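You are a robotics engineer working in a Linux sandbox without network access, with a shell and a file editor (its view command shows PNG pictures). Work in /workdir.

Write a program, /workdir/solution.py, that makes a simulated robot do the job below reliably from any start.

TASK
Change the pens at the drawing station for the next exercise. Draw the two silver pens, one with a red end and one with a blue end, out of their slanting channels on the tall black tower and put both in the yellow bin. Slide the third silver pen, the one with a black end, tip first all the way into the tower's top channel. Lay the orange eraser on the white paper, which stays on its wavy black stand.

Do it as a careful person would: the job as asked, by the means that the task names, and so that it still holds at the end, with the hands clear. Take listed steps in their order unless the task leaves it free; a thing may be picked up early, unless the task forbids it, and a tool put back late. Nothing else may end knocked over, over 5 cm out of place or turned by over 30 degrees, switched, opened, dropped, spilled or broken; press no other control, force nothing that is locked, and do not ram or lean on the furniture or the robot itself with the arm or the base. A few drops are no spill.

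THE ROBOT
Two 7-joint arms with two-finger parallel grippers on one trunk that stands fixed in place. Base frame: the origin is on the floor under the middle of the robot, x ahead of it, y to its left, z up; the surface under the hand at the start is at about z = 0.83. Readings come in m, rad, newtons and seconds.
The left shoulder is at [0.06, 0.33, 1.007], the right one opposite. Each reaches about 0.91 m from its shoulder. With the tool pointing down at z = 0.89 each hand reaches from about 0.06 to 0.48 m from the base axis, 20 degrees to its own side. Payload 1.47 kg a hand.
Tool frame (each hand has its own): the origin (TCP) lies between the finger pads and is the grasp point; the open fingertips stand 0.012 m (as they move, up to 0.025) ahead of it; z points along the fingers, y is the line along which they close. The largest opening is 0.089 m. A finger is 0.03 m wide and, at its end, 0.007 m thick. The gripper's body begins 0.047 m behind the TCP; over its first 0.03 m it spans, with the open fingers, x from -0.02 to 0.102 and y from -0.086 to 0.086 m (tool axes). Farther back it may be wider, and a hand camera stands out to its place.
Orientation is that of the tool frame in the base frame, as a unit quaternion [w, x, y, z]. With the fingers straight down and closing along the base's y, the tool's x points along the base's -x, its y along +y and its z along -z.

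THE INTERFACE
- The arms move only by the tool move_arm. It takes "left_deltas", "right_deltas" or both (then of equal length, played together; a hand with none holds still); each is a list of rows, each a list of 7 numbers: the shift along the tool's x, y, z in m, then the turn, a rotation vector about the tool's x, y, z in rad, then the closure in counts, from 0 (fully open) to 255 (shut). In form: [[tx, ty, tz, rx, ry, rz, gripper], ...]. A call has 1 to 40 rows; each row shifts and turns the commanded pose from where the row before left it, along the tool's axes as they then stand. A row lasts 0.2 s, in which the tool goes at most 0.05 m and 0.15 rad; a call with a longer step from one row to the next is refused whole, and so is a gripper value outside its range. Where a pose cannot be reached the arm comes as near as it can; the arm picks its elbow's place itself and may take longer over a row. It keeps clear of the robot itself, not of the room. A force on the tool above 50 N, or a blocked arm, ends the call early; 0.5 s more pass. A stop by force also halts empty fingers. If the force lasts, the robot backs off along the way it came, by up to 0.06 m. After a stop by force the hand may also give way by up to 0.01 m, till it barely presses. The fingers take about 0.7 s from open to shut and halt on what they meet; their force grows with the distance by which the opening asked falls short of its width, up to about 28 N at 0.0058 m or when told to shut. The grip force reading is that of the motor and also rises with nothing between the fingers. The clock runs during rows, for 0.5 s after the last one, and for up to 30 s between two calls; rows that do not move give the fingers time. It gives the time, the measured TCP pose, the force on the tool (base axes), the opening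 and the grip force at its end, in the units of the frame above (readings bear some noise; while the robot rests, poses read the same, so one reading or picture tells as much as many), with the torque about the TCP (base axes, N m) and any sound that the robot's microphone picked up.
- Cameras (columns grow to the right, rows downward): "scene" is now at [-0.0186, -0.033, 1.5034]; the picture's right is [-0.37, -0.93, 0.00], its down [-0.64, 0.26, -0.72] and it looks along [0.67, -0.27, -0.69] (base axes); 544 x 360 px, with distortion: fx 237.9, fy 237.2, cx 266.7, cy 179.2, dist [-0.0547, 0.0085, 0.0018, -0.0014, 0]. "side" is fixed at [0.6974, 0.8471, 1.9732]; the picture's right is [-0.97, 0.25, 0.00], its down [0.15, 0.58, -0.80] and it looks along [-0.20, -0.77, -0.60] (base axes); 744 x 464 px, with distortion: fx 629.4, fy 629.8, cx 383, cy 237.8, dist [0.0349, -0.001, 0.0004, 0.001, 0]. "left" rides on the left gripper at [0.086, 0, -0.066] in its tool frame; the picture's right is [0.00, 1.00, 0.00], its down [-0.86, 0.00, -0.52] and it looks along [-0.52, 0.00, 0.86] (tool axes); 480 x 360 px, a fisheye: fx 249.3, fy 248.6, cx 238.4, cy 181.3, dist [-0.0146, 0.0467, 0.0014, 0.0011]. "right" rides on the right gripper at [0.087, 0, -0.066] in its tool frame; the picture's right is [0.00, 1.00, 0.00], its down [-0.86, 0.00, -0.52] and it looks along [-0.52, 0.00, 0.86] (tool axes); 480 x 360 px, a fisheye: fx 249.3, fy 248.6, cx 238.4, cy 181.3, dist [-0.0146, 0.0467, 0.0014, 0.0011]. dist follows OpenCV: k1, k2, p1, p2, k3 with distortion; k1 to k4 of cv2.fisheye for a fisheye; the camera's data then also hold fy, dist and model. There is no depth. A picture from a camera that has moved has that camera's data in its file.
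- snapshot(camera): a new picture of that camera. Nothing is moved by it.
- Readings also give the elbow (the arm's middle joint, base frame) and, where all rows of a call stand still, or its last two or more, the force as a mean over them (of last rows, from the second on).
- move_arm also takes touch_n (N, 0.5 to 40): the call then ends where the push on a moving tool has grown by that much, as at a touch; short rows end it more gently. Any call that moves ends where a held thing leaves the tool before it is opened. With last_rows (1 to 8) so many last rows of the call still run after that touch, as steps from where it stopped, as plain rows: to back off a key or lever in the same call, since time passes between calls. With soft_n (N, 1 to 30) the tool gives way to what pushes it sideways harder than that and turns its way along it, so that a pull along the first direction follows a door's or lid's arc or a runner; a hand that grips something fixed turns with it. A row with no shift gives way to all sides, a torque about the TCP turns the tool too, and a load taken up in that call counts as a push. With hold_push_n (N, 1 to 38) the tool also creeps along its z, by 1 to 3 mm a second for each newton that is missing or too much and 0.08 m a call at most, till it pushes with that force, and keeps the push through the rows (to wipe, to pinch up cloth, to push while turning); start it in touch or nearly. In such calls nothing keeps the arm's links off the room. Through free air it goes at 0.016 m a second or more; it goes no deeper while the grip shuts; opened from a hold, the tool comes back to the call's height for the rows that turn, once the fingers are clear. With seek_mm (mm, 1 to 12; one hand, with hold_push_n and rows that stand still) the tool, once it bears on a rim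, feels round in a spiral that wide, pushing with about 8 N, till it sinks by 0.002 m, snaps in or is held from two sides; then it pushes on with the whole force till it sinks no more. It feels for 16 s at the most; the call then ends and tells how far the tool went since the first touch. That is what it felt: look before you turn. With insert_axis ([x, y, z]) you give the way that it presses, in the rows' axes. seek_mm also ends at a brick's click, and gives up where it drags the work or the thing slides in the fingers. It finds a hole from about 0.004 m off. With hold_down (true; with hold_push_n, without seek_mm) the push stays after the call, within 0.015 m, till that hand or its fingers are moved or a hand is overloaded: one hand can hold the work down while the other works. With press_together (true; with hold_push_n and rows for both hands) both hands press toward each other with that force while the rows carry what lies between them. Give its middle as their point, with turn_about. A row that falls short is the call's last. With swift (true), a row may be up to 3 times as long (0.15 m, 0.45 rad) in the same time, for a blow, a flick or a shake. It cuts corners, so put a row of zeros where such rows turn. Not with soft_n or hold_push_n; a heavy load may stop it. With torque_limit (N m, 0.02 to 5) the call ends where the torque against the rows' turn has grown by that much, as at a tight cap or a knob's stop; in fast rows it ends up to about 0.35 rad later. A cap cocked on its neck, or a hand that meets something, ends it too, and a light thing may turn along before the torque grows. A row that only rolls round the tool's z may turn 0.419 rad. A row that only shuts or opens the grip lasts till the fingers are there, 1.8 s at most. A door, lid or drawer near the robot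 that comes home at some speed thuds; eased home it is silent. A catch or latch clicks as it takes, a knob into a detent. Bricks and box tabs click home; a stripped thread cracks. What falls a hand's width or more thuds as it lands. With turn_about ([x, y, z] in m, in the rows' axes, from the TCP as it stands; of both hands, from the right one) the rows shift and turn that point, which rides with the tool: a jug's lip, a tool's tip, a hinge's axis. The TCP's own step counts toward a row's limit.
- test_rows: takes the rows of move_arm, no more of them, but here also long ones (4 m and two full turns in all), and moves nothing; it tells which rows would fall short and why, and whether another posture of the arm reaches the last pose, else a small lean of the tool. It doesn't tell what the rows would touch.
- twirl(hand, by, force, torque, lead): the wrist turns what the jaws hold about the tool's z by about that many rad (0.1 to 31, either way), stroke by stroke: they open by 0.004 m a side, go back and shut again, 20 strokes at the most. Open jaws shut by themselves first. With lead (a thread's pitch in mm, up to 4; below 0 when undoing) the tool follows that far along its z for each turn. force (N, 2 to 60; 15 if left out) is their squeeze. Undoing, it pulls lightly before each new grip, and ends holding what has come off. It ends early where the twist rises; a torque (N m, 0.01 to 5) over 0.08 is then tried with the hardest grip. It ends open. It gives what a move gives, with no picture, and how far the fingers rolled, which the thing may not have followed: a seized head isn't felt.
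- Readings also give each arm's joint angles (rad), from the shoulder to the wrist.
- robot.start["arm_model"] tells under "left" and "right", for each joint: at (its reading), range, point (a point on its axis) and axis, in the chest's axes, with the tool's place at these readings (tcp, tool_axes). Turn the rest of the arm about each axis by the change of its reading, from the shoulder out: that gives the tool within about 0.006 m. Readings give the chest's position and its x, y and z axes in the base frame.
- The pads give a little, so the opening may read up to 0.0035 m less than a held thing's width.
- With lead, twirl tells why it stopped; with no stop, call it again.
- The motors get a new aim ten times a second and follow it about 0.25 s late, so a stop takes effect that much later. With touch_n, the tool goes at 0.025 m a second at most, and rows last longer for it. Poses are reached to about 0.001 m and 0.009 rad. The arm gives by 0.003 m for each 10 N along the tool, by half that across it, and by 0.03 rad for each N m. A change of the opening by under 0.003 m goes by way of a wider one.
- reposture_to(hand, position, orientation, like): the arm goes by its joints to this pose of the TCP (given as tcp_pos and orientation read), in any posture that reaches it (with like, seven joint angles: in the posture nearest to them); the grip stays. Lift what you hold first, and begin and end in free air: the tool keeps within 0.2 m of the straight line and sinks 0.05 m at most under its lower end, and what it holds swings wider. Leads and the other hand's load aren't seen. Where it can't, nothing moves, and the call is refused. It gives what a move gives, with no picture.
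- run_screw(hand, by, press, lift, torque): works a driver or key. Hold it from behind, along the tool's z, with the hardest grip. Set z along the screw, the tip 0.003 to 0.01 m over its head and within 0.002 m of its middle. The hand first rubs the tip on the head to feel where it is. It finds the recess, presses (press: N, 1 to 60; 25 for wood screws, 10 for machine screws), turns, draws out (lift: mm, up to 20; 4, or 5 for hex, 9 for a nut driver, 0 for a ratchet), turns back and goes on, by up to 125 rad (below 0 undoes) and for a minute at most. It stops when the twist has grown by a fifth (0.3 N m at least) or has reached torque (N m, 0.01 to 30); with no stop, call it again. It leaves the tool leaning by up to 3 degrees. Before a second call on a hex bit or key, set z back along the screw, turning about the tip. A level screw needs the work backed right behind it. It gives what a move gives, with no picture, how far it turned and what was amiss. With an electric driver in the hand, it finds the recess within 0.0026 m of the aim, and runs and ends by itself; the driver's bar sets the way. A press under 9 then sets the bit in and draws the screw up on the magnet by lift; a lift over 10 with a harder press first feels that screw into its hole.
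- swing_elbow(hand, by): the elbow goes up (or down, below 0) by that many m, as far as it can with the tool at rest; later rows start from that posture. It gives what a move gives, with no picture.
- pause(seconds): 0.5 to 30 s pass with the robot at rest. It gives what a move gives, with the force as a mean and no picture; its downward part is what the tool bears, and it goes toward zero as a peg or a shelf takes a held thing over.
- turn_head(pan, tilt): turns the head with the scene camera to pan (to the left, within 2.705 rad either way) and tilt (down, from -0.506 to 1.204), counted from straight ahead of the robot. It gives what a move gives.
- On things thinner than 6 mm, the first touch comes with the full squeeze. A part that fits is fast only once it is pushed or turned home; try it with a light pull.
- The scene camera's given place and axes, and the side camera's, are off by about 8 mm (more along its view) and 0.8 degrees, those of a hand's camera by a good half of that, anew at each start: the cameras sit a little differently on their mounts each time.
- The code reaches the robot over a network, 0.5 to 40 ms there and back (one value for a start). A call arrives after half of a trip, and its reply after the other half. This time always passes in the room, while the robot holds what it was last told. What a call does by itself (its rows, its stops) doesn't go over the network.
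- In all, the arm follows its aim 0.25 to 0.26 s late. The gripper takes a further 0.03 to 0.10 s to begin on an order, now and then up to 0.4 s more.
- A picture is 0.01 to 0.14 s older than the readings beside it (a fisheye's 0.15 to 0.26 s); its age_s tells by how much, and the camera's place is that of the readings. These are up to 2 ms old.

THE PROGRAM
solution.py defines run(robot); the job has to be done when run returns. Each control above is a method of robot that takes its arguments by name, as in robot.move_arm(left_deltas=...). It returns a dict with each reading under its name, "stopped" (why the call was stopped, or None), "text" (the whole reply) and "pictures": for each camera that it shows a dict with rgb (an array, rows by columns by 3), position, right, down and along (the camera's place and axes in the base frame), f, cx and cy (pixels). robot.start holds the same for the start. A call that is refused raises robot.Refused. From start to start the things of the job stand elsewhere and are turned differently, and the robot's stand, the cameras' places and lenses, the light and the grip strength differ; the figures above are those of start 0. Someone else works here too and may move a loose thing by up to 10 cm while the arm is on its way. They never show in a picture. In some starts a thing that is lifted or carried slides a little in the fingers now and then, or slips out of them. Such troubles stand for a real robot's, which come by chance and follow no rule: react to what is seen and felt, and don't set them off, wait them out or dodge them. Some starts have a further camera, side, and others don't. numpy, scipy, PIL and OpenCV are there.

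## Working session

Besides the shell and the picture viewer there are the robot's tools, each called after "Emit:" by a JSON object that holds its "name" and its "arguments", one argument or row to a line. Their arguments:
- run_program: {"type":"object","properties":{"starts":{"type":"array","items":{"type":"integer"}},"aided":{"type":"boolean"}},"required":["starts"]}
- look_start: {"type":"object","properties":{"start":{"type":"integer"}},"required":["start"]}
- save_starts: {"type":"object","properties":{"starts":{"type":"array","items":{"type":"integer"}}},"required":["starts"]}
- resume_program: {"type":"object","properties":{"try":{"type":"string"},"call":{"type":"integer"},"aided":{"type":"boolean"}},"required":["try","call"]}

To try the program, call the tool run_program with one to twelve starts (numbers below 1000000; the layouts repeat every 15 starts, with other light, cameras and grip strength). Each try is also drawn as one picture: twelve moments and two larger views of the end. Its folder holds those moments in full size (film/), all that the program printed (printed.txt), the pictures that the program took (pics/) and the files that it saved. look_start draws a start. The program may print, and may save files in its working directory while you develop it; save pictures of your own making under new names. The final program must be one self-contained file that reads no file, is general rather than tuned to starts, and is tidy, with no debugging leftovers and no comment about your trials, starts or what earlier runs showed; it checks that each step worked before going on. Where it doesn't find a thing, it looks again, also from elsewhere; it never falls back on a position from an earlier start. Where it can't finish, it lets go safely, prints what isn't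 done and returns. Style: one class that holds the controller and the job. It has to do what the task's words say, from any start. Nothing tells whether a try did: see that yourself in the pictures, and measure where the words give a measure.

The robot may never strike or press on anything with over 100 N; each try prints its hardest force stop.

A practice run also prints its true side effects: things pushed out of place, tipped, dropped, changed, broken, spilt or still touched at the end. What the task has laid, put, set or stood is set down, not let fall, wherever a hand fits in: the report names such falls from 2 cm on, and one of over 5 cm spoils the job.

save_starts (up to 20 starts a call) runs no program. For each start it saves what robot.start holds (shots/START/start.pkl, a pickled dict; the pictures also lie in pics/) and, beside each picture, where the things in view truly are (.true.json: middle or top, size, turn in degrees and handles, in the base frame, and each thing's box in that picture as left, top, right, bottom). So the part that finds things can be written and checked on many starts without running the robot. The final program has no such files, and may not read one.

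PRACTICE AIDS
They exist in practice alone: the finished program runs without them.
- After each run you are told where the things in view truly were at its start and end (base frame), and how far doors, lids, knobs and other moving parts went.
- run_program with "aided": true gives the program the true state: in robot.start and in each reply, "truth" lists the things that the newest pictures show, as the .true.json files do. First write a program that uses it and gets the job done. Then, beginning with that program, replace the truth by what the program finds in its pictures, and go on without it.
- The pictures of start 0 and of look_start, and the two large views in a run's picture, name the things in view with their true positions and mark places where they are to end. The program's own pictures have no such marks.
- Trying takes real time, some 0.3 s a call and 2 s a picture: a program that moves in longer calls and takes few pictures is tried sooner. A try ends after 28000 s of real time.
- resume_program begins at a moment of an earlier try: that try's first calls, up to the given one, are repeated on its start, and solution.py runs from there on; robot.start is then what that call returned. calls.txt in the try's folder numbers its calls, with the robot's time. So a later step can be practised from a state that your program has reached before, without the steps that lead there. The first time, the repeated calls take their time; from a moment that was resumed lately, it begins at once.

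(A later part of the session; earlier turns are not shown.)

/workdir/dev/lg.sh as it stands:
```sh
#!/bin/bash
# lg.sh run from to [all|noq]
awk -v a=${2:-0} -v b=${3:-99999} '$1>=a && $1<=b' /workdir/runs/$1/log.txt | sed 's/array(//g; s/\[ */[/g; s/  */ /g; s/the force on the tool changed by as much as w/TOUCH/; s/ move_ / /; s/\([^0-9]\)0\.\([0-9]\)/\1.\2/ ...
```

```bash
cd /workdir/dev; ls ../runs | tail -7; python3 drops.py 019 | sed 's/array//' | cut -c1-140; ./lg.sh 019_start23 250 900 | grep -E 'PLAN|FAIL|force on|SPOT3|block|RET' | cut -c1-165 | head -60
```

```text
018_start22
019_start23
019_start24
019_start25
019_start26
019_start27
019_start28
start23 59.1 red forced travel>go_round>reach [-0.19  0.01  0.4 ] -> (([-0.18,  0.04,  0.01]), 89, '008')
start23 89.8 blue forced travel>go_round>reach [-0.22  0.03  0.28] -> (([-0.16, -0.  ,  0.01]), 89, '010')
start23 145.9 black forced load_pen>pick_up>rise [-0.09  0.12  0.25] -> (([-0.18,  0.23,  0.01]), 89, '017')
start23 178.1 black forced travel>go_round>reach [-0.15  0.07  0.36] -> (([-0.19, -0.04,  0.01]), 89, '022')
start23 952.3 eraser forced travel>go_round>reach [-0.02  0.34  0.27] -> (([-0.03,  0.35,  0.14]), 4, '110')
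start23 993.4 eraser forced ay_eraser>pick_up>rise [0.02 0.35 0.19] -> (([-0.03,  0.36,  0.14]), 4, '117')
start24 59.4 red forced travel>go_round>reach [-0.19  0.01  0.35] -> (([-0.15, -0.03,  0.01]), 89, '008')
start24 133.4 black forced travel>go_round>reach [-0.15  0.07  0.39] -> (([0.01, 0.01, 0.01]), 89, '014')
start24 632.2 black forced travel>go_round>reach [-0.04  0.08  0.27] -> (([0.05, 0.04, 0.01]), 89, '062')
start24 724.7 eraser forced travel>go_round>reach [-0.07  0.34  0.27] -> (([-0.1 ,  0.34,  0.01]), 0, '071')
start24 765.9 eraser forced travel>go_round>reach [0.03 0.34 0.28] -> (([0.03, 0.35, 0.14]), 5, '078')
start25 61.8 red forced travel>go_round>reach [-0.17 -0.06  0.39] -> (([-0.14, -0.04,  0.01]), 89, '008')
start25 92.1 blue forced travel>go_round>reach [-0.19  0.05  0.36] -> (([-0.13, -0.02,  0.03]), 99, '010')
start25 147.3 black forced travel>go_round>reach [-0.13  0.09  0.29] -> (([-0.12,  0.2 ,  0.01]), 89, '018')
start25 264.6 black forced travel>go_round>reach [-0.14  0.08  0.32] -> (([-0.07,  0.2 ,  0.01]), 89, '041')
start25 376.2 eraser forced travel>go_round>reach [0.04 0.34 0.28] -> (([-0.2 ,  0.46,  0.01]), 0, '055')
start25 413.6 eraser forced ay_eraser>pick_up>rise [-0.13  0.36  0.25] -> (([-0.15,  0.37,  0.01]), 0, '062')
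start26 154.9 black forced travel>go_round>reach [-0.14  0.04  0.37] -> (([-0.09,  0.16,  0.01]), 89, '015')
start26 189.4 black forced travel>go_round>reach [-0.15  0.02  0.44] -> (([-0.11, -0.04,  0.01]), 89, '020')
start26 331.2 eraser forced ay_eraser>pick_up>rise [-0.22  0.26  0.14] -> (([-0.21,  0.25,  0.01]), 0, '036')
start26 369.2 eraser forced ay_eraser>pick_up>rise [-0.14  0.32  0.06] -> (([-0.15,  0.3 ,  0.01]), 0, '043')
start27 71.3 red REAL ut>push_home>back_away [-0.02  0.08  0.39] -> (([-0.13,  0.02,  0.01]), 89, '008')
start27 143.8 black forced travel>go_round>reach [-0.12  0.15  0.3 ] -> (([0.05, 0.31, 0.01]), 89, '014')
start27 853.1 eraser forced ay_eraser>pick_up>rise [-0.19  0.26  0.17] -> (([-0.2 ,  0.27,  0.01]), 0, '154')
start27 892.9 eraser forced ay_eraser>pick_up>rise [-0.11  0.32  0.25] -> (([-0.11,  0.32,  0.01]), 0, '161')
start28 59.9 red forced travel>go_round>reach [-0.22 -0.01  0.35] -> (([-0.11,  0.04,  0.05]), 58, '008')
start28 250.6 black forced load_pen>pick_up>rise [-0.17  0.16  0.25] -> (([-0.26,  0.28,  0.01]), 89, '031')
start28 294.3 black forced load_pen>pick_up>rise [-0.18  0.19  0.17] -> (([-0.12,  0.19,  0.01]), 89, '039')
start28 381.7 eraser forced ay_eraser>pick_up>rise [-0.21  0.29  0.14] -> (([-0.21,  0.3 ,  0.01]), 90, '048')
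start28 421.4 eraser forced ay_eraser>pick_up>rise [-0.14  0.34  0.14] -> (([-0.13,  0.35,  0.01]), 90, '055')
252.3 SPOT3 black pen ([.412, -.454, .839]), 175, 0) ([.41, -.455, .843], -96.0, 89)
252.3 PLAN none
252.3 PLAN black pen 35.47 [.484 -.459 .876] z [0. -.342 -.94 ] yaw 0 room .016
265.5 pick_up>line_up>drag_clear [.487 -.462 .878] F [-.2, -.7, 1.8] w .0 stopped in row 1 (right hand): the force on t 
284.5 SPOT3 black pen ([.396, -.425, .839]), 175, 0) ([.394, -.427, .843], -95.0, 89)
284.5 RET drag_clear None 
284.5 PLAN none
284.5 PLAN black pen 34.12 [.468 -.431 .875] z [0. 0. -1.] yaw 0 room .004
297.5 pick_up>line_up>drag_clear [.467 -.43 .878] F [-.7, .7, 1.0] w .0 stopped in row 1 (right hand): the force on t 
316.7 SPOT3 black pen ([.426, -.441, .839]), 175, 0) ([.424, -.443, .843], -96.0, 89)
316.7 RET drag_clear None 
316.7 PLAN none
316.7 PLAN black pen 34.13 [.498 -.448 .875] z [0. 0. -1.] yaw -30 room .0054
330.1 pick_up>line_up>drag_clear [.502 -.447 .878] F [-.3, 1.0, 1.4] w .0 stopped in row 1 (right hand): the force on t 
349.2 SPOT3 black pen ([.391, -.441, .839]), 174, 0) ([.39, -.443, .843], -96.0, 89)
349.2 RET drag_clear None 
349.2 PLAN none
349.2 PLAN black pen 35.47 [.464 -.447 .876] z [0. -.342 -.94 ] yaw 0 room .0116
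364.1 pick_up>line_up>drag_clear [.461 -.449 .879] F [.5, -.3, .9] w .0 stopped in row 1 (right hand): the force on t 
383.8 SPOT3 black pen ([.425, -.439, .839]), 175, 0) ([.423, -.441, .843], -96.0, 89)
383.8 RET drag_clear None 
383.8 PLAN none
383.8 PLAN black pen 34.13 [.497 -.446 .875] z [0. 0. -1.] yaw -30 room .0047
397.1 pick_up>line_up>drag_clear [.499 -.446 .879] F [-1.5, -.2, 1.0] w .0 stopped in row 1 (right hand): the force on t 
416.1 SPOT3 black pen ([.392, -.439, .839]), 174, 0) ([.391, -.441, .843], -96.0, 89)
416.1 RET drag_clear None 
416.1 PLAN none
416.1 PLAN black pen 34.3 [.464 -.446 .875] z [0. 0. -1.] yaw 30 room .0054
429.8 pick_up>line_up>drag_clear [.461 -.446 .878] F [-.3, -.3, 1.2] w .0 stopped in row 1 (right hand): the force on t 
448.9 SPOT3 black pen ([.426, -.438, .839]), 175, 0) ([.424, -.44, .843], -96.0, 89)
448.9 RET drag_clear None 
448.9 FAIL load_pen the hand cannot be lined up with the black pen
448.9 PLAN none
448.9 PLAN black pen 34.13 [.498 -.445 .875] z [0. 0. -1.] yaw -30 room .0044
461.2 pick_up>line_up>drag_clear [.501 -.444 .879] F [.3, .4, 1.2] w .0 stopped in row 1 (right hand): the force on t 
479.9 SPOT3 black pen ([.399, -.442, .839]), 175, 0) ([.397, -.444, .843], -95.0, 89)
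479.9 RET drag_clear None 
479.9 PLAN none
479.9 PLAN black pen 34.3 [.471 -.448 .875] z [0. 0. -1.] yaw 30 room .0055
495.0 pick_up>line_up>drag_clear [.469 -.448 .878] F [-.5, -.9, 1.8] w .0 stopped in row 1 (right hand): the force on t 
514.9 SPOT3 black pen ([.434, -.442, .839]), 175, 0) ([.432, -.444, .843], -95.0, 89)
514.9 RET drag_clear None 
514.9 PLAN none
514.9 PLAN black pen 34.13 [.506 -.448 .875] z [0. 0. -1.] yaw -30 room .0047
529.0 pick_up>line_up>drag_clear [.512 -.446 .878] F [-.9, -.5, 1.1] w .0 stopped in row 1 (right hand): the force on t 
547.7 SPOT3 black pen ([.409, -.442, .839]), 173, 0) ([.408, -.444, .843], -97.0, 89)
547.7 RET drag_clear None 
547.7 PLAN none
547.7 PLAN black pen 34.8 [.481 -.45 .875] z [0. 0. -1.] yaw 120 room .0068
563.3 pick_up>line_up>drag_clear [.478 -.451 .878] F [-.7, .0, 1.7] w .0 stopped in row 1 (right hand): the force on t 
584.9 SPOT3 black pen ([.444, -.442, .839]), 174, 0) ([.443, -.444, .843], -97.0, 89)
584.9 RET drag_clear None 
584.9 PLAN none
584.9 PLAN black pen 34.13 [.516 -.45 .875] z [0. 0. -1.] yaw -30 room .0007
591.0 travel>go_round>reach [.515 -.448 1.078] F [.6, .3, .3] w .0 stopped in row 7 (right hand): the force on t 
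591.0 FAIL drag_clear the hand met something on its way
591.0 FAIL load_pen the hand met something on its way
591.0 PLAN none
591.0 PLAN black pen 34.13 [.516 -.45 .875] z [0. 0. -1.] yaw -30 room .0007
595.6 pick_up>line_up>drag_clear [.518 -.451 1.06 ] F [.4, .9, -.8] w .0 stopped in row 3 (right hand): the force on t 
```

```bash
cd /workdir/dev; ls; cat mk.sh; wc -l part*.py; cat part1.py
```

```text
b1.py
ba0.py
ba1.pkl
ba1.py
ba2.py
bak
base.py
bin0.py
c.py
cam.py
dbg.py
dots.pkl
drop.py
drops.py
e1.py
e2.py
e3.py
e4.py
e5.py
e6.py
ed.py
ev1.pkl
ev1.py
ev10.py
ev2.py
ev3.py
ev4.pkl
ev4.py
ev5.pkl
ev5.py
ev6.py
ev7.pkl
ev7.py
ev8.py
ev9.pkl
ev9.py
kin.py
lg.sh
m1.py
mk.sh
mont.py
off.py
ot1.py
ot10.py
ot11.py
ot12.py
ot13.py
ot2.py
ot3.py
ot4.py
ot5.py
ot6.py
ot7.py
ot8.py
ot9.py
part1.py
part2.py
part3.py
pf.pkl
poses.npy
res.py
t1.py
t2.py
t3.py
t4.py
#!/bin/bash
cd /workdir/dev; cat part1.py part2.py part3.py $@ > ../solution.py; python3 -m py_compile ../solution.py && python3 -m pyflakes ../solution.py 2>/dev/null; wc -l ../solution.py
  404 part1.py
  371 part2.py
  518 part3.py
 1293 total
"""Change the pens at the drawing station and lay the eraser on the paper.

The right arm does the job and its hand camera finds everything. Lengths are in metres and
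angles in degrees unless they are said to be otherwise. A pose is a pair (position, axes).
"""
import itertools

import cv2
import numpy as np
from scipy import ndimage
from scipy.optimize import least_squares
from scipy.spatial.transform import Rotation

UP = np.array([0.0, 0.0, 1.0])

# The robot.
SHOULDER = np.array([0.06, -0.33, 1.007])
ARM_REACH = 0.635
WRIST_BEHIND_TCP = 0.247
WRIST_ASIDE = 0.076
FULL_OPENING = 0.089
FINGERTIP = 0.024
CAMERA = np.array([0.087, 0.0, -0.066])
USUAL_JOINTS = [0.2, -0.8, 0.0, 2.2, 0.0, 1.4, 0.0]
CLEAR_AIR = np.array([0.29, -0.28, 1.17])
NOMINAL_TABLE = 0.83
CARRY_HEIGHT = 0.25

# A pen, measured from the end face of its square head.
PENS = ("red pen", "blue pen", "black pen")
PEN_LENGTH = 0.165
PEN_HEAD = 0.020
PEN_SHAFT = 0.016
PEN_RINGS = 0.1206
PEN_RING_GAP = 0.0052
PEN_SHAFT_GRIP = 0.041
# A lying thing has x along it and z down. The dot on top of a pen's head, from the pen's middle:
PEN_DOT = np.array([(PEN_HEAD - PEN_LENGTH) / 2, 0, -0.012])

# The tower, in its own axes: x points into the channels, and the origin is where the end face
# of a pen lies when it is all the way in the top channel. A channel is (seat, slope).
CHANNELS = {"top": (np.array([0.0, 0.0, 0.0]), 21.0),
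            "middle": (np.array([-0.0005, 0.0, -0.0649]), 16.0)}
CHANNEL_MOUTH = 0.027
TOWER_SCREWS = np.array([[0.0310, 0.0146, -0.0445], [0.1902, 0.0146, -0.0627],
                         [0.0296, 0.0146, -0.1760]])
TOWER_ORIGIN_HEIGHT = 0.3864
TOWER_BOXES = [((0.0, -0.018, -0.08), (0.03, 0.018, 0.02)),
               ((0.02, -0.085, -0.40), (0.12, 0.0, 0.35)),
               ((0.02, -0.018, -0.20), (0.21, 0.018, 0.02)),
               ((0.018, -0.13, -0.40), (0.12, 0.0, -0.34)),
               ((0.02, -0.08, 0.24), (0.17, 0.26, 0.35)),
               ((0.09, 0.17, 0.16), (0.15, 0.23, 0.35))]

# The bin: half its length and width, its height, and the height of its low wall at +x.
BIN_SIZE = (0.114, 0.0725, 0.125, 0.065)
BIN_FLOOR = 0.004

# The eraser is placed by its orange sleeve; its length here allows for the bare end on either side.
ERASER_SIZE = (0.08, 0.022, 0.012)
ERASER_SLEEVE = 0.040
PAPER_SIZE = (0.21, 0.297)
PAPER_HEIGHT = 0.14

# The station's table, by x and y in the tower's axes. A search point also has the slant of the look.
STATION = ((-0.38, -0.235), (0.35, 0.55))
SEARCH_POINTS = [(-0.06, 0.20, 19), (-0.17, 0.0, 0), (-0.17, 0.24, 0), (-0.02, 0.36, 26),
                 (-0.17, 0.42, 0), (0.03, 0.12, 11), (-0.13, -0.15, 6), (-0.28, 0.08, -9),
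                 (0.08, 0.28, 33), (0.08, -0.12, 10)]
FIRST_LOOKS = {"bin": (-0.18, -0.03), "paper": (0.04, 0.33)}
OPEN_TABLE = (-0.17, 0.22)
MID_TABLE = (-0.10, 0.13)

ATTEMPTS = 9
SEARCHES = 4


class PenChanger:
    """The controller of the right arm and the job that it does."""

    def __init__(self, robot):
        self.robot = robot
        self.state = robot.start
        self.opening = FULL_OPENING
        self.mount = np.zeros(6)
        self.table = NOMINAL_TABLE
        self.tower = None
        self.pens_in_tower = {}
        self.places = {}
        self.leads = {}
        self.vain_searches = 0
        self.cargo = None

    # ------------------------------------------------------------------ geometry

    @staticmethod
    def turn(axis, degrees):
        return Rotation.from_euler(axis, degrees, degrees=True).as_matrix()

    @staticmethod
    def bearing(vector):
        return np.degrees(np.arctan2(vector[1], vector[0]))

    @staticmethod
    def nearest_angle(angle, reference):
        return reference + (angle - reference + 180) % 360 - 180

    def downward(self, yaw, lean=0.0, roll=0.0):
        """Axes with z down and x along yaw; a lean swings z out toward x."""
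        flipped = np.diag([1.0, -1.0, -1.0])
        return self.turn("z", yaw) @ flipped @ self.turn("x", roll) @ self.turn("y", lean)

    def shifts(self, sizes):
        return [size * self.turn("z", yaw)[:, 0] for size in sizes for yaw in range(0, 360, 30)]

    def yaw_of(self, axes):
        """The part of a turn away from downward(0) that is about the vertical."""
        quaternion = Rotation.from_matrix(axes @ self.downward(0).T).as_quat()
        return self.nearest_angle(2 * np.degrees(np.arctan2(quaternion[2], quaternion[3])), 0)

    def by_tower(self, *offset):
        return self.tower[0] + self.tower[1] @ offset

    def channel_pose(self, channel):
        """The seat of a channel, with axes that have x into it and z toward its far wall."""
        seat, slope = CHANNELS[channel]
        return self.by_tower(*seat), self.tower[1] @ self.turn("y", slope) @ self.turn("x", 90)

    # ------------------------------------------------------------------ arm and gripper

    def command(self, control, **arguments):
        self.state = getattr(self.robot, control)(**arguments)

    def pose(self):
        w, x, y, z = self.state["right_orientation"]
        return np.array(self.state["right_tcp_pos"]), Rotation.from_quat([x, y, z, w]).as_matrix()

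    def is_at(self, position, axes):
        here, here_axes = self.pose()
        return (np.linalg.norm(here - position) < 0.008
                and Rotation.from_matrix(here_axes.T @ axes).magnitude() < 0.05)

    def closure(self):
        return 255 * (1 - self.opening / FULL_OPENING)

    def grip(self, opening):
        self.opening = opening
        self.command("move_arm", right_deltas=[[0, 0, 0, 0, 0, 0, self.closure()]])

    def holds(self):
        return self.opening == 0 and self.state["right_gripper_width"] > 0.006

    def pivot(self):
        """The point in the tool's axes about which the hand turns: the middle of its load."""
        return self.cargo["pose"][0] if self.cargo else np.zeros(3)

    def path(self, start, goal, wrist_turn, step):
        """Poses that take the pivot along a straight line and keep the last joint from winding past its end."""
        first = self.nearest_angle(self.yaw_of(start[1]), self.bearing(start[0] - SHOULDER) - wrist_turn)
        last = self.nearest_angle(self.yaw_of(goal[1]), self.bearing(goal[0] - SHOULDER))
        if abs(self.nearest_angle(last - first, 0)) < 17:
            last = self.nearest_angle(last, first)
        upright = self.turn("z", -first) @ start[1]
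        swing = Rotation.from_matrix(upright.T @ self.turn("z", -last) @ goal[1]).as_rotvec()
        angle = np.linalg.norm(swing) + np.radians(abs(last - first))
        pivot = self.pivot()
        origin, end = start[0] + start[1] @ pivot, goal[0] + goal[1] @ pivot
        length = np.linalg.norm(end - origin) + angle * np.linalg.norm(pivot)
        poses = []
        for share in np.linspace(0, 1, int(np.ceil(max(1, length / step, angle / 0.14))) + 1):
            axes = (self.turn("z", first + share * (last - first)) @ upright
                    @ Rotation.from_rotvec(share * swing).as_matrix())
            poses.append((origin + share * (end - origin) - axes @ pivot, axes))
        return poses

    def path_to(self, goal, step=0.04):
        return self.path(self.pose(), goal, np.degrees(self.state["right_joint angles"][6]), step)

    def move(self, position, axes=None, step=0.04, **guard):
        """Go straight to a pose; tells whether the hand got there unhindered."""
        axes = self.pose()[1] if axes is None else axes
        for _ in range(2):
            poses = self.path_to((position, axes), step)
            rows = [[*(a[1].T @ (b[0] - a[0])).tolist(),
                     *Rotation.from_matrix(a[1].T @ b[1]).as_rotvec().tolist(), self.closure()]
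                    for a, b in zip(poses, poses[1:])]
            for first in range(0, len(rows), 40):
                self.command("move_arm", right_deltas=rows[first:first + 40], **guard)
                if self.state["stopped"]:
                    break
            if "left the tool" not in (self.state["stopped"] or "") or self.cargo:
                break
        return not self.state["stopped"] and self.is_at(position, axes)

    def touched(self):
        return "force" in (self.state["stopped"] or "")

    def settle(self, position, axes):
        """Take out the small error that a longer move leaves."""
        for _ in range(2):
            if np.linalg.norm(self.pose()[0] - position) > 0.0008:
                self.move(position, axes, touch_n=8)

    def back_away(self, distance):
        position, axes = self.pose()
        self.move(position - distance * axes[:, 2], step=0.025)

    def rise(self, toward=None):
        """Go up to the carrying height, after a step aside where something is overhead.

        Toward a point, that step goes as near to it as there is room for, so that a load stays
        low until it is well away from the table's edge.
        """
        position, axes = self.pose()
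        top = np.r_[position[:2], self.table + CARRY_HEIGHT]
        if position[2] > top[2] - 0.01:
            return
        asides = [np.zeros(3)] + self.shifts((0.03, 0.06, 0.1))
        way = None if toward is None else np.r_[(toward - self.load_pose()[0])[:2], 0]
        if way is not None:
            asides += [way + aside for aside in asides]

        def merit(aside):
            line = np.vstack([np.linspace(position, position + aside, 9)[1:],
                              np.linspace(position, top, 10)[1:] + aside])
            room = self.margin([(point, axes) for point in line])
            return min(room, 0.003) if way is None else min(room, 0.012) - np.linalg.norm(way - aside) / 30

        aside = max(asides, key=merit)
        if aside.any():
            self.move(position + aside, step=0.025)
            self.check_cargo()
        self.move(top + aside, step=0.03)

    def raise_elbow(self):
        try:
            self.command("swing_elbow", hand="right", by=0.3)
        except self.robot.Refused:
            pass

    def check_cargo(self):
        if self.cargo and not self.holds():
            name, self.cargo = self.cargo["name"], None
            self.leads[name] = self.pose()[0]
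            raise RuntimeError(f"the {name} slipped out of the fingers")

    def reach(self, position, axes):
        """Go to a pose in free air, with the elbow up."""
        for _ in range(3):
            arrived = self.move(position, axes)
            self.check_cargo()
            if self.touched():
                raise RuntimeError("the hand met something on its way")
            if not arrived or self.state["right_elbow"][2] < SHOULDER[2] + 0.26:
                self.raise_elbow()
            if arrived:
                return
        raise RuntimeError("the arm does not reach a pose")

    def travel(self, position, axes):
        """Go to a pose in free air, after unwinding the arm if its shoulder or wrist has turned over."""
        self.rise()
        joints = self.state["right_joint angles"]
        if joints[5] < -0.1 or (max(abs(joints[0]), abs(joints[2])) > 2.3 and not self.cargo):
            self.unwind()
        self.go_round(position, axes)

    def unwind(self):
        axes = self.downward(0, 22)
        x, y, z, w = Rotation.from_matrix(axes).as_quat().tolist()
        try:
            self.go_round(CLEAR_AIR, axes)
        except RuntimeError:
            if np.linalg.norm(self.pose()[0] - CLEAR_AIR) > 0.05:
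                raise
        try:
            self.command("reposture_to", hand="right", position=CLEAR_AIR.tolist(),
                         orientation=[w, x, y, z], like=USUAL_JOINTS)
        except self.robot.Refused:
            pass
        self.check_cargo()

    def go_round(self, position, axes):
        """Go straight to a pose, or round by the open side of the tower where that is safer."""
        here, goal, pivot = self.pose(), (position, axes), self.pivot()
        detours = [[]]
        if self.tower:
            detours += [[(position + axes @ pivot, here[1])], [(here[0] + here[1] @ pivot, axes)]]
            for back in (self.by_tower(-0.16, 0.05, -0.1), self.by_tower(-0.21, 0.05, -0.05)):
                detours += [[(back, axes)], [(back, here[1]), (back, axes)]]
        routes = [[(point - hand @ pivot, hand) for point, hand in detour] + [goal] for detour in detours]
        wrist_turn = np.degrees(self.state["right_joint angles"][6])
        ends = min(0.03, self.margin([here, goal]))
        margins = []
        for route in routes:
            poses = self.path(here, route[0], wrist_turn, 0.04)
            for start, end in zip(route, route[1:]):
                poses += self.path(start, end, 0, 0.04)
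            margins.append(min(self.margin(poses) - ends, -0.005))
            if margins[-1] == -0.005:
                break
        for waypoint in routes[int(np.argmax(margins))]:
            self.reach(*waypoint)

    # ------------------------------------------------------------------ room for the hand

    def hand_balls(self, opening):
        """The hand and the wrist as rows of (x, y, z, radius) in the tool's axes."""
        half = opening / 2
        balls = [(x, half + 0.004, 0.018, 0.005) for x in (-0.01, 0.01)]
        balls += [(x, half + 0.007, z, 0.007) for x in (-0.008, 0.008) for z in (0.0, -0.02)]
        balls += [(0, half + 0.02, -0.04, 0.013), (0, 0.9 * half + 0.031, -0.065, 0.014),
                  (0, 0.015, -0.11, 0.038), (0, 0.01, -0.15, 0.042), (0, 0, -0.2, 0.05),
                  (0, 0, -0.26, 0.06), (0.045, 0, -0.08, 0.025), (0.085, 0, -0.07, 0.025)]
        return np.vstack([balls, np.array(balls) * [1, -1, 1, 1]])

    @staticmethod
    def size_of(name):
        return np.array(ERASER_SIZE if name == "eraser" else (PEN_LENGTH, 0.018, 0.018))

    def is_on_stand(self, point):
        if "paper" not in self.places:
            return False
        centre, axes = self.places["paper"]
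        return (np.abs((point - centre) @ axes) < (0.14, 0.185, 0.06)).all()

    def obstacles(self, but):
        """Boxes (pose, lower corner, upper corner) round everything that has been found."""
        boxes = [(self.tower, *box) for box in TOWER_BOXES] if self.tower else []
        boxes.append(((self.table * UP, np.eye(3)), (-2, -2, -1), (2, 2, -0.008)))
        for name, place in self.places.items():
            if name == "bin":
                x, y, high, low = BIN_SIZE
                corners = [((-x, -y, -high), (x, 0.004 - y, 0)), ((-x, y - 0.004, -high), (x, y, 0)),
                           ((-x, -y, -high), (0.004 - x, y, 0)), ((x - 0.004, -y, -low), (x, y, 0)),
                           ((-x, -y, -high), (0.012 - x, y, 0.02 - high))]
            elif name == "paper":
                corners = [((-0.105, -0.06, 0.025), (0.105, 0.06, PAPER_HEIGHT))]
                if not (but in self.places and self.is_on_stand(self.places[but][0])):
                    corners.append(((-0.115, -0.165, -0.03), (0.115, 0.165, 0.025)))
            else:
                corners = [(-self.size_of(name) / 2, self.size_of(name) / 2)]
            if name != but:
                boxes += [(place, *box) for box in corners]
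        return boxes

    def margin(self, poses, opening=None, but=None, load=None):
        """The least room that the hand and its load have at these poses, or that the arm has to spare."""
        balls = self.hand_balls(opening or self.state["right_gripper_width"])
        load = load or self.cargo
        if load:
            centre, axes = load["pose"]
            along = np.linspace(-1, 1, 9) * (self.size_of(load["name"])[0] / 2 - 0.008)
            balls = np.vstack([balls, np.c_[centre + np.outer(along, axes[:, 0]), np.full(9, 0.008)]])
        points = np.array([position + balls[:, :3] @ axes.T for position, axes in poses])
        least = min(self.spare_reach(*pose) for pose in poses)
        for (origin, axes), lower, upper in self.obstacles(but):
            local = (points - origin) @ axes
            outside = np.maximum(np.subtract(lower, local), local - upper)
            distance = np.linalg.norm(np.maximum(outside, 0), axis=2) + np.minimum(outside.max(axis=2), 0)
            least = min(least, (distance - balls[:, 3]).min())
        return least

    @staticmethod
    def spare_reach(position, axes):
        wrist = position - WRIST_BEHIND_TCP * axes[:, 2] - SHOULDER
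        along = wrist @ axes[:, 2]
        across = np.linalg.norm(wrist - along * axes[:, 2]) - WRIST_ASIDE
        return ARM_REACH + 0.01 - np.hypot(along, across)

    @staticmethod
    def cramp(position, axes):
        """How far a pose is into the zone where the wrist straightens out or the elbow folds up."""
        wrist = position - WRIST_BEHIND_TCP * axes[:, 2] - SHOULDER
        return max(0, wrist @ axes[:, 2], 0.27 - np.linalg.norm(wrist))

    def approach(self, position, axes, slanting):
        """The poses (overhead, near, there) on the way down to a pose by the table."""
        near = position - 0.11 * (axes[:, 2] if slanting else -UP)
        overhead = np.r_[near[:2], max(near[2], self.table + CARRY_HEIGHT)]
        return [(overhead, axes), (near, axes), (position, axes)]

    def best_option(self, options, opening, slanting, but=None, least_room=-0.012):
        """Of options (cost, pose, ...), the cheapest once tight room and a wound wrist count too."""
        best, best_cost = None, np.inf
        for option in sorted(options, key=lambda option: option[0]):
            cost, (position, axes) = option[:2]
            if cost >= best_cost:
                break
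            overhead, near, there = (pose[0] for pose in self.approach(position, axes, slanting))
            line = np.vstack([np.linspace(overhead, near, 7), np.linspace(near, there, 9)])
            room = self.margin([(point, axes) for point in line], opening, but)
            cost += 400 * max(0, 0.008 - room) + 2000 * max(0, -room)
            cost += max(0, self.winding(position, axes) - 150) / 2 + 10 * self.cramp(position, axes)
            if room > least_room and cost < best_cost:
                best, best_cost = option, cost
        if best is None and least_room < -0.01:
            raise RuntimeError("there is no room for the hand")
        return best

    def winding(self, position, axes):
        """About how far the last joint is from the middle of its range at a pose."""
        return abs(self.nearest_angle(self.yaw_of(axes) - self.bearing(position - SHOULDER), 0))
```

```bash
cd /workdir/dev; cat part2.py
```

```text
    # ------------------------------------------------------------------ the hand camera

    def look(self):
        """A picture taken at rest, with its colour cast taken out."""
        self.command("pause", seconds=0.5)
        return self.develop(self.robot.snapshot(camera="right")["pictures"]["right"])

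    @staticmethod
    def develop(picture):
        rgb = picture["rgb"].astype(np.float32)
        grey = rgb.mean(axis=2)
        plain = (grey > 40) & (grey < 235) & (np.ptp(rgb, axis=2) < 0.35 * grey)
        if plain.any():
            rgb /= np.median(rgb[plain] / grey[plain, None], axis=0)
        red, green, blue = np.moveaxis(rgb, 2, 0)
        total = red + green + blue + 60
        axes = Rotation.from_matrix(np.c_[picture["right"], picture["down"], picture["along"]])
        return {"position": np.array(picture["position"]), "axes": axes.as_matrix(),
                "lens": np.array([[picture["f"], 0, picture["cx"]], [0, picture["fy"], picture["cy"]],
                                  [0, 0, 1]]),
                "dist": np.array(picture["dist"], float), "grey": grey, "white": rgb.min(axis=2),
                "r": red, "g": green, "b": blue,
                "red": (red - green - np.abs(green - blue)) / total,
                "blue": (blue - np.maximum(red, green)) / total,
                "yellow": (green - blue - np.maximum(red - green, 0) / 2) / total,
                "orange": np.minimum(1.5 * (red - green) - 0.5 * (green - blue), 3 * (green - blue)) / total}

    def eye(self, view):
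        """The camera's pose, corrected for how it sits on its mount."""
        return (view["position"] + view["axes"] @ self.mount[:3],
                view["axes"] @ Rotation.from_rotvec(self.mount[3:]).as_matrix())

    def project(self, view, points):
        position, axes = self.eye(view)
        local = (np.asarray(points) - position) @ axes
        radius = np.linalg.norm(local[..., :2], axis=-1) + 1e-12
        angle = np.arctan2(radius, local[..., 2])
        bent = angle * np.polyval([*view["dist"][::-1], 1], np.minimum(angle, 1.4) ** 2)
        return local[..., :2] * (bent / radius)[..., None] * np.diag(view["lens"])[:2] + view["lens"][:2, 2]

    def ray(self, view, pixel):
        flat = cv2.fisheye.undistortPoints(np.array([[pixel[:2]]], float), view["lens"], view["dist"])
        position, axes = self.eye(view)
        return position, axes @ [*flat[0, 0], 1]

    def at_height(self, view, pixel, height):
        position, direction = self.ray(view, pixel)
        return position + direction * (height - position[2]) / direction[2]

    def sample(self, view, layer, points):
        """A layer of the picture where these points show in it; NaN where they don't."""
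        pixels = self.project(view, points)
        return ndimage.map_coordinates(view[layer], [pixels[..., 1], pixels[..., 0]], order=1, cval=np.nan)

    @staticmethod
    def grid(centre, half_size, step, axes=np.eye(3)):
        """Points on a square in the x-y plane of some axes; the first index runs along y, the second along x."""
        x, y = np.meshgrid(*2 * [np.arange(-half_size, half_size + step / 2, step)])
        return np.stack([x, y, 0 * x], axis=-1) @ axes.T + centre

    @staticmethod
    def coloured_spots(view, colour):
        """Rows of (column, row, area) of the small red or blue patches in a picture."""
        tint = cv2.GaussianBlur(view[colour], (0, 0), 0.7)
        labels, _ = ndimage.label(tint > (0.07 if colour == "red" else 0.04))
        spots = []
        for number, box in enumerate(ndimage.find_objects(labels), 1):
            values = tint[box] * (labels[box] == number)
            weights = np.clip(values / values.max() - 0.35, 0, 0.3) / 0.3
            if 4 <= weights.sum() <= 600:
                row, column = ndimage.center_of_mass(weights)
                spots.append((box[1].start + column, box[0].start + row, weights.sum()))
        return np.reshape(spots, (-1, 3))

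    @staticmethod
    def bright_studs(view):
        """The middles of small bright discs on a dark ground."""
        grey = cv2.resize(view["grey"], None, fx=2, fy=2, interpolation=cv2.INTER_CUBIC)
        ground = ndimage.grey_opening(cv2.GaussianBlur(grey, (0, 0), 1), size=45)
        mask = ndimage.binary_fill_holes((grey > ground + 45) & (ground < 120))
        _, _, stats, middles = cv2.connectedComponentsWithStats(mask.astype(np.uint8))
        width, height, area = stats[:, 2:].T
        discs = ((area > 25) & (area < 1500) & (area > 0.55 * width * height)
                 & (np.maximum(width, height) < 2.2 * np.minimum(width, height)))
        return (middles[discs] - 0.5) / 2

    # ------------------------------------------------------------------ finding the tower

    def spot_pen_ends(self, view):
        """The red and blue end dots, one over the other: (place of the upper, {channel: (colour, pixel)})."""
        best, best_area = None, 0
        spots = {colour: self.coloured_spots(view, colour) for colour in ("red", "blue")}
        height = self.table + TOWER_ORIGIN_HEIGHT
        for upper, lower in itertools.permutations(spots):
            for high, low in itertools.product(spots[upper], spots[lower]):
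                place = self.at_height(view, high, height)
                under = self.at_height(view, low, height + CHANNELS["middle"][0][2])
                sight = place - self.eye(view)[0]
                size = np.sqrt(max(high[2], low[2])) * np.linalg.norm(sight) / view["lens"][0, 0]
                area = high[2] * low[2]
                if (sight @ view["axes"][:, 2] > 0 and np.linalg.norm(sight) < 0.6 and 0.004 < size < 0.016
                        and np.linalg.norm((place - under)[:2]) < 0.025 and area > best_area):
                    best, best_area = (place, {"top": (upper, high[:2]), "middle": (lower, low[:2])}), area
        return best

    def fit_tower(self, sightings):
        """Fit the tower's pose and the camera's mount to sightings (view, tower point, pixel).

        A pen has some play across its channel, so each end dot gets an offset of its own.
        Returns the largest error in pixels.
        """
        def errors(values):
            self.mount = values[:6].copy()
            self.tower = values[6:9].copy(), self.turn("z", np.degrees(values[9]))
            misses = []
            for view, point, pixel in sightings:
                play = sum(offset for offset, (seat, _) in zip(values[10:], CHANNELS.values()) if point is seat)
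                misses.append(self.project(view, self.by_tower(*point + [0, play, 0])) - pixel)
            return np.r_[np.ravel(misses) / 0.35, values[:6] / 0.005, values[9] / 0.3, values[10:] / 0.002]

        guess = np.r_[self.mount, self.tower[0], np.radians(self.bearing(self.tower[1][:, 0])), 0, 0]
        fit = least_squares(errors, guess, x_scale=0.001)
        return 0.35 * np.abs(errors(fit.x)[:2 * len(sightings)]).max()

    def spot_screws(self, view, gate, yaws):
        """Sightings of the screws on the tower's side, for the best of some further turns of the tower."""
        studs = self.bright_studs(view)
        best, best_miss = [], np.inf
        for yaw in yaws if len(studs) else ():
            pixels = self.project(view, self.tower[0] + TOWER_SCREWS @ (self.turn("z", yaw) @ self.tower[1]).T)
            misses = np.linalg.norm(pixels[:, None] - studs, axis=2)
            total = np.minimum(misses.min(axis=1), gate).sum()
            if total < best_miss:
                best_miss = total
                best = [(view, screw, studs[miss.argmin()])
                        for screw, miss in zip(TOWER_SCREWS, misses) if miss.min() < gate]
        return best

    def measure_tower(self, shift):
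        """Look at the tower from in front, at a slant and from the side; tells whether the views agree."""
        sightings = []
        for offset, yaw, lean in (((-0.11, 0.025, -0.02), -15, 55), ((-0.06, 0.095, -0.04), -45, 63)):
            self.reach(self.by_tower(*offset + shift), self.tower[1] @ self.downward(yaw, lean))
            view = self.look()
            ends = self.spot_pen_ends(view)
            if ends is None:
                return False
            self.tower = ends[0], self.tower[1]
            self.pens_in_tower = {f"{colour} pen": channel for channel, (colour, _) in ends[1].items()}
            sightings += [(view, CHANNELS[channel][0], pixel) for channel, (_, pixel) in ends[1].items()]
        self.fit_tower(sightings)
        screws = self.spot_screws(view, 12, range(-25, 26))
        if len(screws) < 2 or self.fit_tower(sightings + screws) > 2:
            return False
        self.reach(self.by_tower(*(-0.03, 0.08, -0.01) + shift), self.channel_pose("top")[1])
        side_screws = self.spot_screws(self.look(), 30, [0])
        return bool(side_screws) and self.fit_tower(sightings + screws + side_screws) < 2

    def find_tower(self):
        self.reach(np.array([0.33, -0.30, max(1.28, self.pose()[0][2])]), self.downward(0))
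        looks = [(0.36, -0.30, -25), (0.34, -0.42, -10), (0.36, -0.18, -10), (0.30, -0.45, -45), (0.30, -0.15, 20)]
        shifts = [(0, 0, 0), (-0.015, 0.01, 0.012), (-0.02, 0.015, -0.012)]
        for (x, y, yaw), shift in zip(2 * looks, itertools.cycle(shifts)):
            self.mount, self.tower = np.zeros(6), None
            self.reach(np.array([x, y, self.table + 0.47]), self.downward(yaw, 57))
            ends = self.spot_pen_ends(self.look())
            if ends is not None:
                self.tower = ends[0], np.eye(3)
                if self.measure_tower(np.array(shift)):
                    self.table = self.tower[0][2] - TOWER_ORIGIN_HEIGHT
                    return
        self.tower = None
        raise RuntimeError("the tower with its two pens was not found")

    # ------------------------------------------------------------------ finding the other things

    def spot_bin(self, view):
        """The bin's pose, from fitting its outline to the yellow in a picture."""
        eye, step = self.eye(view)[0], 0.003
        grid = self.grid(np.r_[eye[:2], self.table], 0.6, step)
        tint, pixels = self.sample(view, "yellow", grid), self.project(view, grid)
        if self.cargo:
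            tint[np.abs(pixels[..., 0] - view["lens"][0, 2]) < 36] = np.nan
        labels, count = ndimage.label(ndimage.binary_opening(tint > 0.09, iterations=2))
        sizes = np.bincount(labels.ravel())[1:]
        if count == 0 or sizes.max() * step ** 2 < (0.005 if self.cargo else 0.012):
            return None
        patches = np.isin(labels, 1 + np.flatnonzero(sizes > 0.1 * sizes.max()))
        yellow = ndimage.binary_fill_holes((tint > 0.09) & ndimage.binary_dilation(patches, iterations=3))
        maybe_hidden = (self.sample(view, "grey", grid) < 55) | (pixels[..., 1] > 320)
        against = np.nan_to_num(np.clip((0.07 - tint) / 0.03, 0, 1)) * np.where(maybe_hidden, 0.2, 1)
        votes = np.where(yellow, 1, -against).astype(np.float32)
        x, y, high, low = BIN_SIZE
        floor = np.array([(x, y, 0), (-x, y, 0), (-x, -y, 0), (x, -y, 0)])
        faces = np.array([floor] + [[a, b, b + UP * height, a + UP * height] for a, b, height
                                    in zip(floor, np.roll(floor, -1, axis=0), (high, high, high, low))])

        def agreement(values):
            corners = faces @ self.turn("z", values[2]).T + [*values[:2], self.table]
            shadow = eye[:2] + (corners - eye)[..., :2] * (self.table - eye[2]) / (corners - eye)[..., 2:]
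            outline = np.zeros(votes.shape, np.uint8)
            for face in (shadow - grid[0, 0, :2]) / step:
                cv2.fillConvexPoly(outline, np.round(16 * face).astype(np.int32), 1, shift=4)
            return cv2.mean(votes, outline)[0] * cv2.countNonZero(outline) / yellow.sum()

        def climb(values, strides):
            score = agreement(values)
            for stride in strides:
                moves = np.vstack([np.eye(3), -np.eye(3)]) * [stride, stride, 400 * stride]
                while True:
                    scores = [agreement(values + move) for move in moves]
                    if max(scores) <= score:
                        break
                    score, values = max(scores), values + moves[np.argmax(scores)]
            return score, values

        middle = eye[:2] + (grid[yellow].mean(axis=0) - eye)[:2] * (1 - high / 2 / (eye[2] - self.table))
        rough = sorted((climb(np.r_[middle, yaw], (0.02, 0.008)) for yaw in range(0, 360, 30)), key=lambda fit: -fit[0])
        fits = [climb(values + [0, 0, flip], (0.004, 0.002, 0.001)) for _, values in rough[:2] for flip in (0, 180)]
        score, values = max(fits, key=lambda fit: fit[0])
        return (np.r_[values[:2], self.table], self.downward(values[2])) if score > 0.75 else None

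    def head_dots(self, view, name, centre, radius, axes=np.eye(3)):
        """(place, contrast) of what looks like the dot on a pen's head, in a plane round a centre.

        A dot is darker than a ring round it on all sides, and is tinted against all of that ring.
        """
        grid = self.grid(centre, radius, 0.001, axes)
        middle = np.log(cv2.GaussianBlur(np.dstack([self.sample(view, layer, grid) for layer in "rgb"]),
                                         (0, 0), 1) + 15)
        ring = np.array([np.roll(middle, (round(6.5 * np.cos(angle)), round(6.5 * np.sin(angle))), (0, 1))
                         for angle in np.arange(8) * np.pi / 4])
        red, green, blue = np.moveaxis(np.nan_to_num(middle - ring), 3, 0)
        darkness = -green.mean(axis=0)
        contrast = darkness - 3 * green.std(axis=0)
        tints = {"red pen": red - green - 0.055 - 0.06 * darkness, "blue pen": blue - red - 0.025 - 0.04 * darkness}
        if name in tints:
            tint = tints[name].mean(axis=0) - tints[name].std(axis=0)
            fits = (green.max(axis=0) < -0.17) & (tint > 0)
            contrast = np.minimum(contrast + 2.5 * tint, 2 * darkness)
        else:
            untinted = np.maximum(*(tint.mean(axis=0) for tint in tints.values())) < 0
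            fits = (green.max(axis=0) < -0.22) & untinted & (middle[..., 1] + darkness > np.log(80))
        peaks = np.argwhere(fits & (contrast == ndimage.maximum_filter(contrast, 9)) & (contrast > 0.1))
        dots = []
        for row, column in sorted(peaks, key=lambda peak: -contrast[tuple(peak)])[:20]:
            window = np.s_[max(row - 4, 0):row + 5, max(column - 4, 0):column + 5]
            weights = np.maximum(darkness[window] - darkness[row, column] / 2, 0)
            dots.append((np.tensordot(weights, grid[window]) / weights.sum(), contrast[row, column]))
        return dots

    def shaft_scores(self, view, dot, axes, yaws):
        """For each direction from a head's dot: (how well a shaft shows there, how sharp its edges are).

        A shaft is a bright ridge between dark flanks on plain ground, and it stops at the pen's ends.
        """
        along = np.r_[np.linspace(-0.05, -0.028, 8), np.linspace(0.018, 0.112, 24), np.linspace(0.168, 0.19, 8)]
        x, y = np.meshgrid(along, np.linspace(-0.027, 0.027, 37), indexing="ij")
        strip = np.stack([x, y, np.full_like(x, 0.008)], axis=-1)
        grey = self.sample(view, "grey", np.array([dot + strip @ (axes @ self.turn("z", yaw)).T for yaw in yaws]))
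        profiles = np.median(np.log(grey + 15).reshape(len(yaws), 5, 8, -1), axis=2)
        middle = profiles[..., 9:28]
        flanks = np.maximum(np.minimum.accumulate(middle, axis=2),
                            np.minimum.accumulate(middle[..., ::-1], axis=2)[..., ::-1])
        ridges = np.nan_to_num((middle - flanks)[..., 5:14].max(axis=2))
        ridge = (ridges[:, 1:4].min(axis=1) + np.median(ridges[:, 1:4], axis=1)) / 2 - ridges[:, ::4].max(axis=1)
        slopes = np.nan_to_num(np.diff(profiles[:, 1:4], axis=2), nan=0.1)
        sides = np.abs([slopes[..., :7], slopes[..., -7:]]).mean(axis=(2, 3))
        clutter = 0.02 + sides.min(axis=0) + 0.3 * sides.max(axis=0)
        return np.sqrt(np.maximum(ridge, 0)) / clutter, (slopes[..., 9:27].mean(axis=1) ** 2).sum(axis=1)

    def spot_pen(self, view, name, plane, radius):
        """The pose of a pen that lies in the x-y plane of a pose, with its head within a radius."""
        centre, axes = plane
        best, best_score = None, 4
        yaws = np.arange(0, 360, 2.5)
        for dot, contrast in self.head_dots(view, name, centre + PEN_DOT[2] * axes[:, 2], radius, axes):
            scores = self.shaft_scores(view, dot, axes, yaws)[0] * np.sqrt(min(contrast, 0.7))
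            if scores.max() > best_score:
                best, best_score = (dot, yaws[scores.argmax()]), scores.max()
        if best is None:
            return None
        dot, yaws = best[0], best[1] + np.arange(-5, 5.1, 0.25)
        axes = axes @ self.turn("z", yaws[self.shaft_scores(view, dot, axes, yaws)[1].argmax()])
        return dot - axes @ PEN_DOT, axes

    def triangulate(self, name, sightings):
        """A thing's pose in space, from pairs (the camera's place, the pose that the thing seems to have)."""
        mark = -ERASER_SIZE[2] / 2 * UP if name == "eraser" else PEN_DOT
        eyes = np.array([eye for eye, _ in sightings])
        rays = np.array([centre + axes @ mark for _, (centre, axes) in sightings]) - eyes
        rays /= np.linalg.norm(rays, axis=1, keepdims=True)
        across = np.eye(3) - rays[:, :, None] * rays[:, None]
        point = np.linalg.solve(across.sum(axis=0), np.einsum("nij,nj->i", across, eyes))
        seeming = np.array([axes[:, 0] for _, (_, axes) in sightings])
        along = seeming[0]
        if name != "eraser":
            along = np.linalg.svd(np.cross(rays, seeming))[2][-1]
            along *= np.sign(along @ seeming[0])
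            if (seeming @ seeming[0]).min() < 0.7:
                return None
        slope = np.degrees(np.arcsin(along[2]))
        lift = point[2] + mark[2] - self.size_of(name)[2] / 2 - self.table
        rests = lift > -0.012 and -0.025 < lift + min(0, 0.15 * along[2]) < 0.05
        miss = np.linalg.norm(np.einsum("nij,nj->ni", across, point - eyes), axis=1).max()
        if miss > 0.004 or not (rests or self.is_on_stand(point)):
            return None
        if abs(slope) < 6 and lift < 0.012:
            slope, point = 0, point - lift * UP
        axes = self.downward(self.bearing(along), slope)
        return point - axes @ mark, axes

    def spot_eraser(self, view, centre, radius):
        """The pose of the eraser, if it lies at the height of a centre and within a radius of it."""
        step = 0.001
        grid = self.grid(centre + UP * ERASER_SIZE[2] / 2, radius, step)
        orange = cv2.GaussianBlur(np.nan_to_num(self.sample(view, "orange", grid)), (0, 0), 1.5)
        best, best_miss = None, 1
        for level in (0.04, 0.07, 0.11):
            mask = cv2.morphologyEx((orange > level).astype(np.uint8), cv2.MORPH_CLOSE, np.ones((5, 5)))
            for contour in cv2.findContours(mask, cv2.RETR_EXTERNAL, cv2.CHAIN_APPROX_NONE)[0]:
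                middle, sides, angle = cv2.minAreaRect(contour)
                length, width = step * max(sides), step * min(sides)
                fill = cv2.contourArea(contour) / max(sides[0] * sides[1], 1)
                miss = max(abs(length - ERASER_SLEEVE) / 0.012, abs(width - ERASER_SIZE[1]) / 0.012, (1 - fill) / 0.3)
                if miss < best_miss and np.percentile(cv2.getRectSubPix(orange, (13, 13), middle), 75) > 0.11:
                    best, best_miss = (middle, angle + 90 * (sides[1] > sides[0])), miss
        if best is None:
            return None
        return grid[0, 0] + np.r_[step * np.array(best[0]), -ERASER_SIZE[2] / 2], self.downward(best[1])

    def spot_paper(self, view):
        """The pose of the paper: a white patch of its size at the stand's height."""
        step = 0.003
        grid = self.grid(np.r_[self.eye(view)[0][:2], self.table + PAPER_HEIGHT], 0.6, step)
        white = ndimage.grey_closing(np.nan_to_num(self.sample(view, "white", grid)), size=3)
        best, best_miss = None, 1
        for level in range(100, 250, 8):
            mask = cv2.morphologyEx((white > level).astype(np.uint8), cv2.MORPH_OPEN, np.ones((9, 9)))
            for contour in cv2.findContours(mask, cv2.RETR_EXTERNAL, cv2.CHAIN_APPROX_SIMPLE)[0]:
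                middle, sides, angle = cv2.minAreaRect(contour)
                fill = cv2.contourArea(contour) / max(sides[0] * sides[1], 1)
                miss = max(*np.abs(step * np.sort(sides) - PAPER_SIZE) / 0.05, (1 - fill) / 0.2)
                if miss < best_miss:
                    best, best_miss = (middle, angle + 90 * (sides[0] > sides[1])), miss
        return best and (grid[0, 0] + step * np.r_[best[0], 0], self.downward(best[1]))

    def spot_pen_in_hand(self):
        """Measure a pen held by its shaft, from its rings and its dot; tells which pen it is, if it sits well."""
        view, (position, axes) = self.look(), self.pose()
        eye = (self.eye(view)[0] - position) @ axes
        name, depth, step = self.cargo["name"], self.cargo["pose"][0][2], 0.0002
        x, y = np.meshgrid(np.arange(0.05, 0.115, step), np.linspace(-0.004, 0.004, 9), indexing="ij")
        top = np.stack([x, y, np.full_like(x, depth - PEN_SHAFT / 2)], axis=-1)
        grey = np.log(self.sample(view, "grey", position + top @ axes.T) + 15)
        lines = np.minimum(np.roll(grey, 9, axis=0), np.roll(grey, -9, axis=0)) - grey
        gap = round(PEN_RING_GAP / 2 / step)
        pairs = np.nan_to_num(np.minimum(np.roll(lines, gap, axis=0), np.roll(lines, -gap, axis=0))).mean(axis=1)
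        if pairs.max() < 0.15:
            return None
        end = top[pairs.argmax(), 4, 0] - PEN_RINGS
        expected = np.array([end + PEN_HEAD / 2, 0, depth - PEN_HEAD / 2])
        dots = [(contrast, pen, (dot - position) @ axes) for pen in PENS
                for dot, contrast in self.head_dots(view, pen, position + axes @ expected, 0.025, axes)
                if abs((dot - position) @ axes[:, 1]) < 0.005 and contrast > 0.3]
        if dots:
            _, name, dot = max(dots, key=lambda dot: dot[0])
            depth = eye[2] + (dot - eye)[2] * (expected - eye)[0] / (dot - eye)[0] + PEN_HEAD / 2
        self.cargo["pose"] = np.array([end + PEN_LENGTH / 2, 0, depth]), self.cargo["pose"][1]
        return name
```

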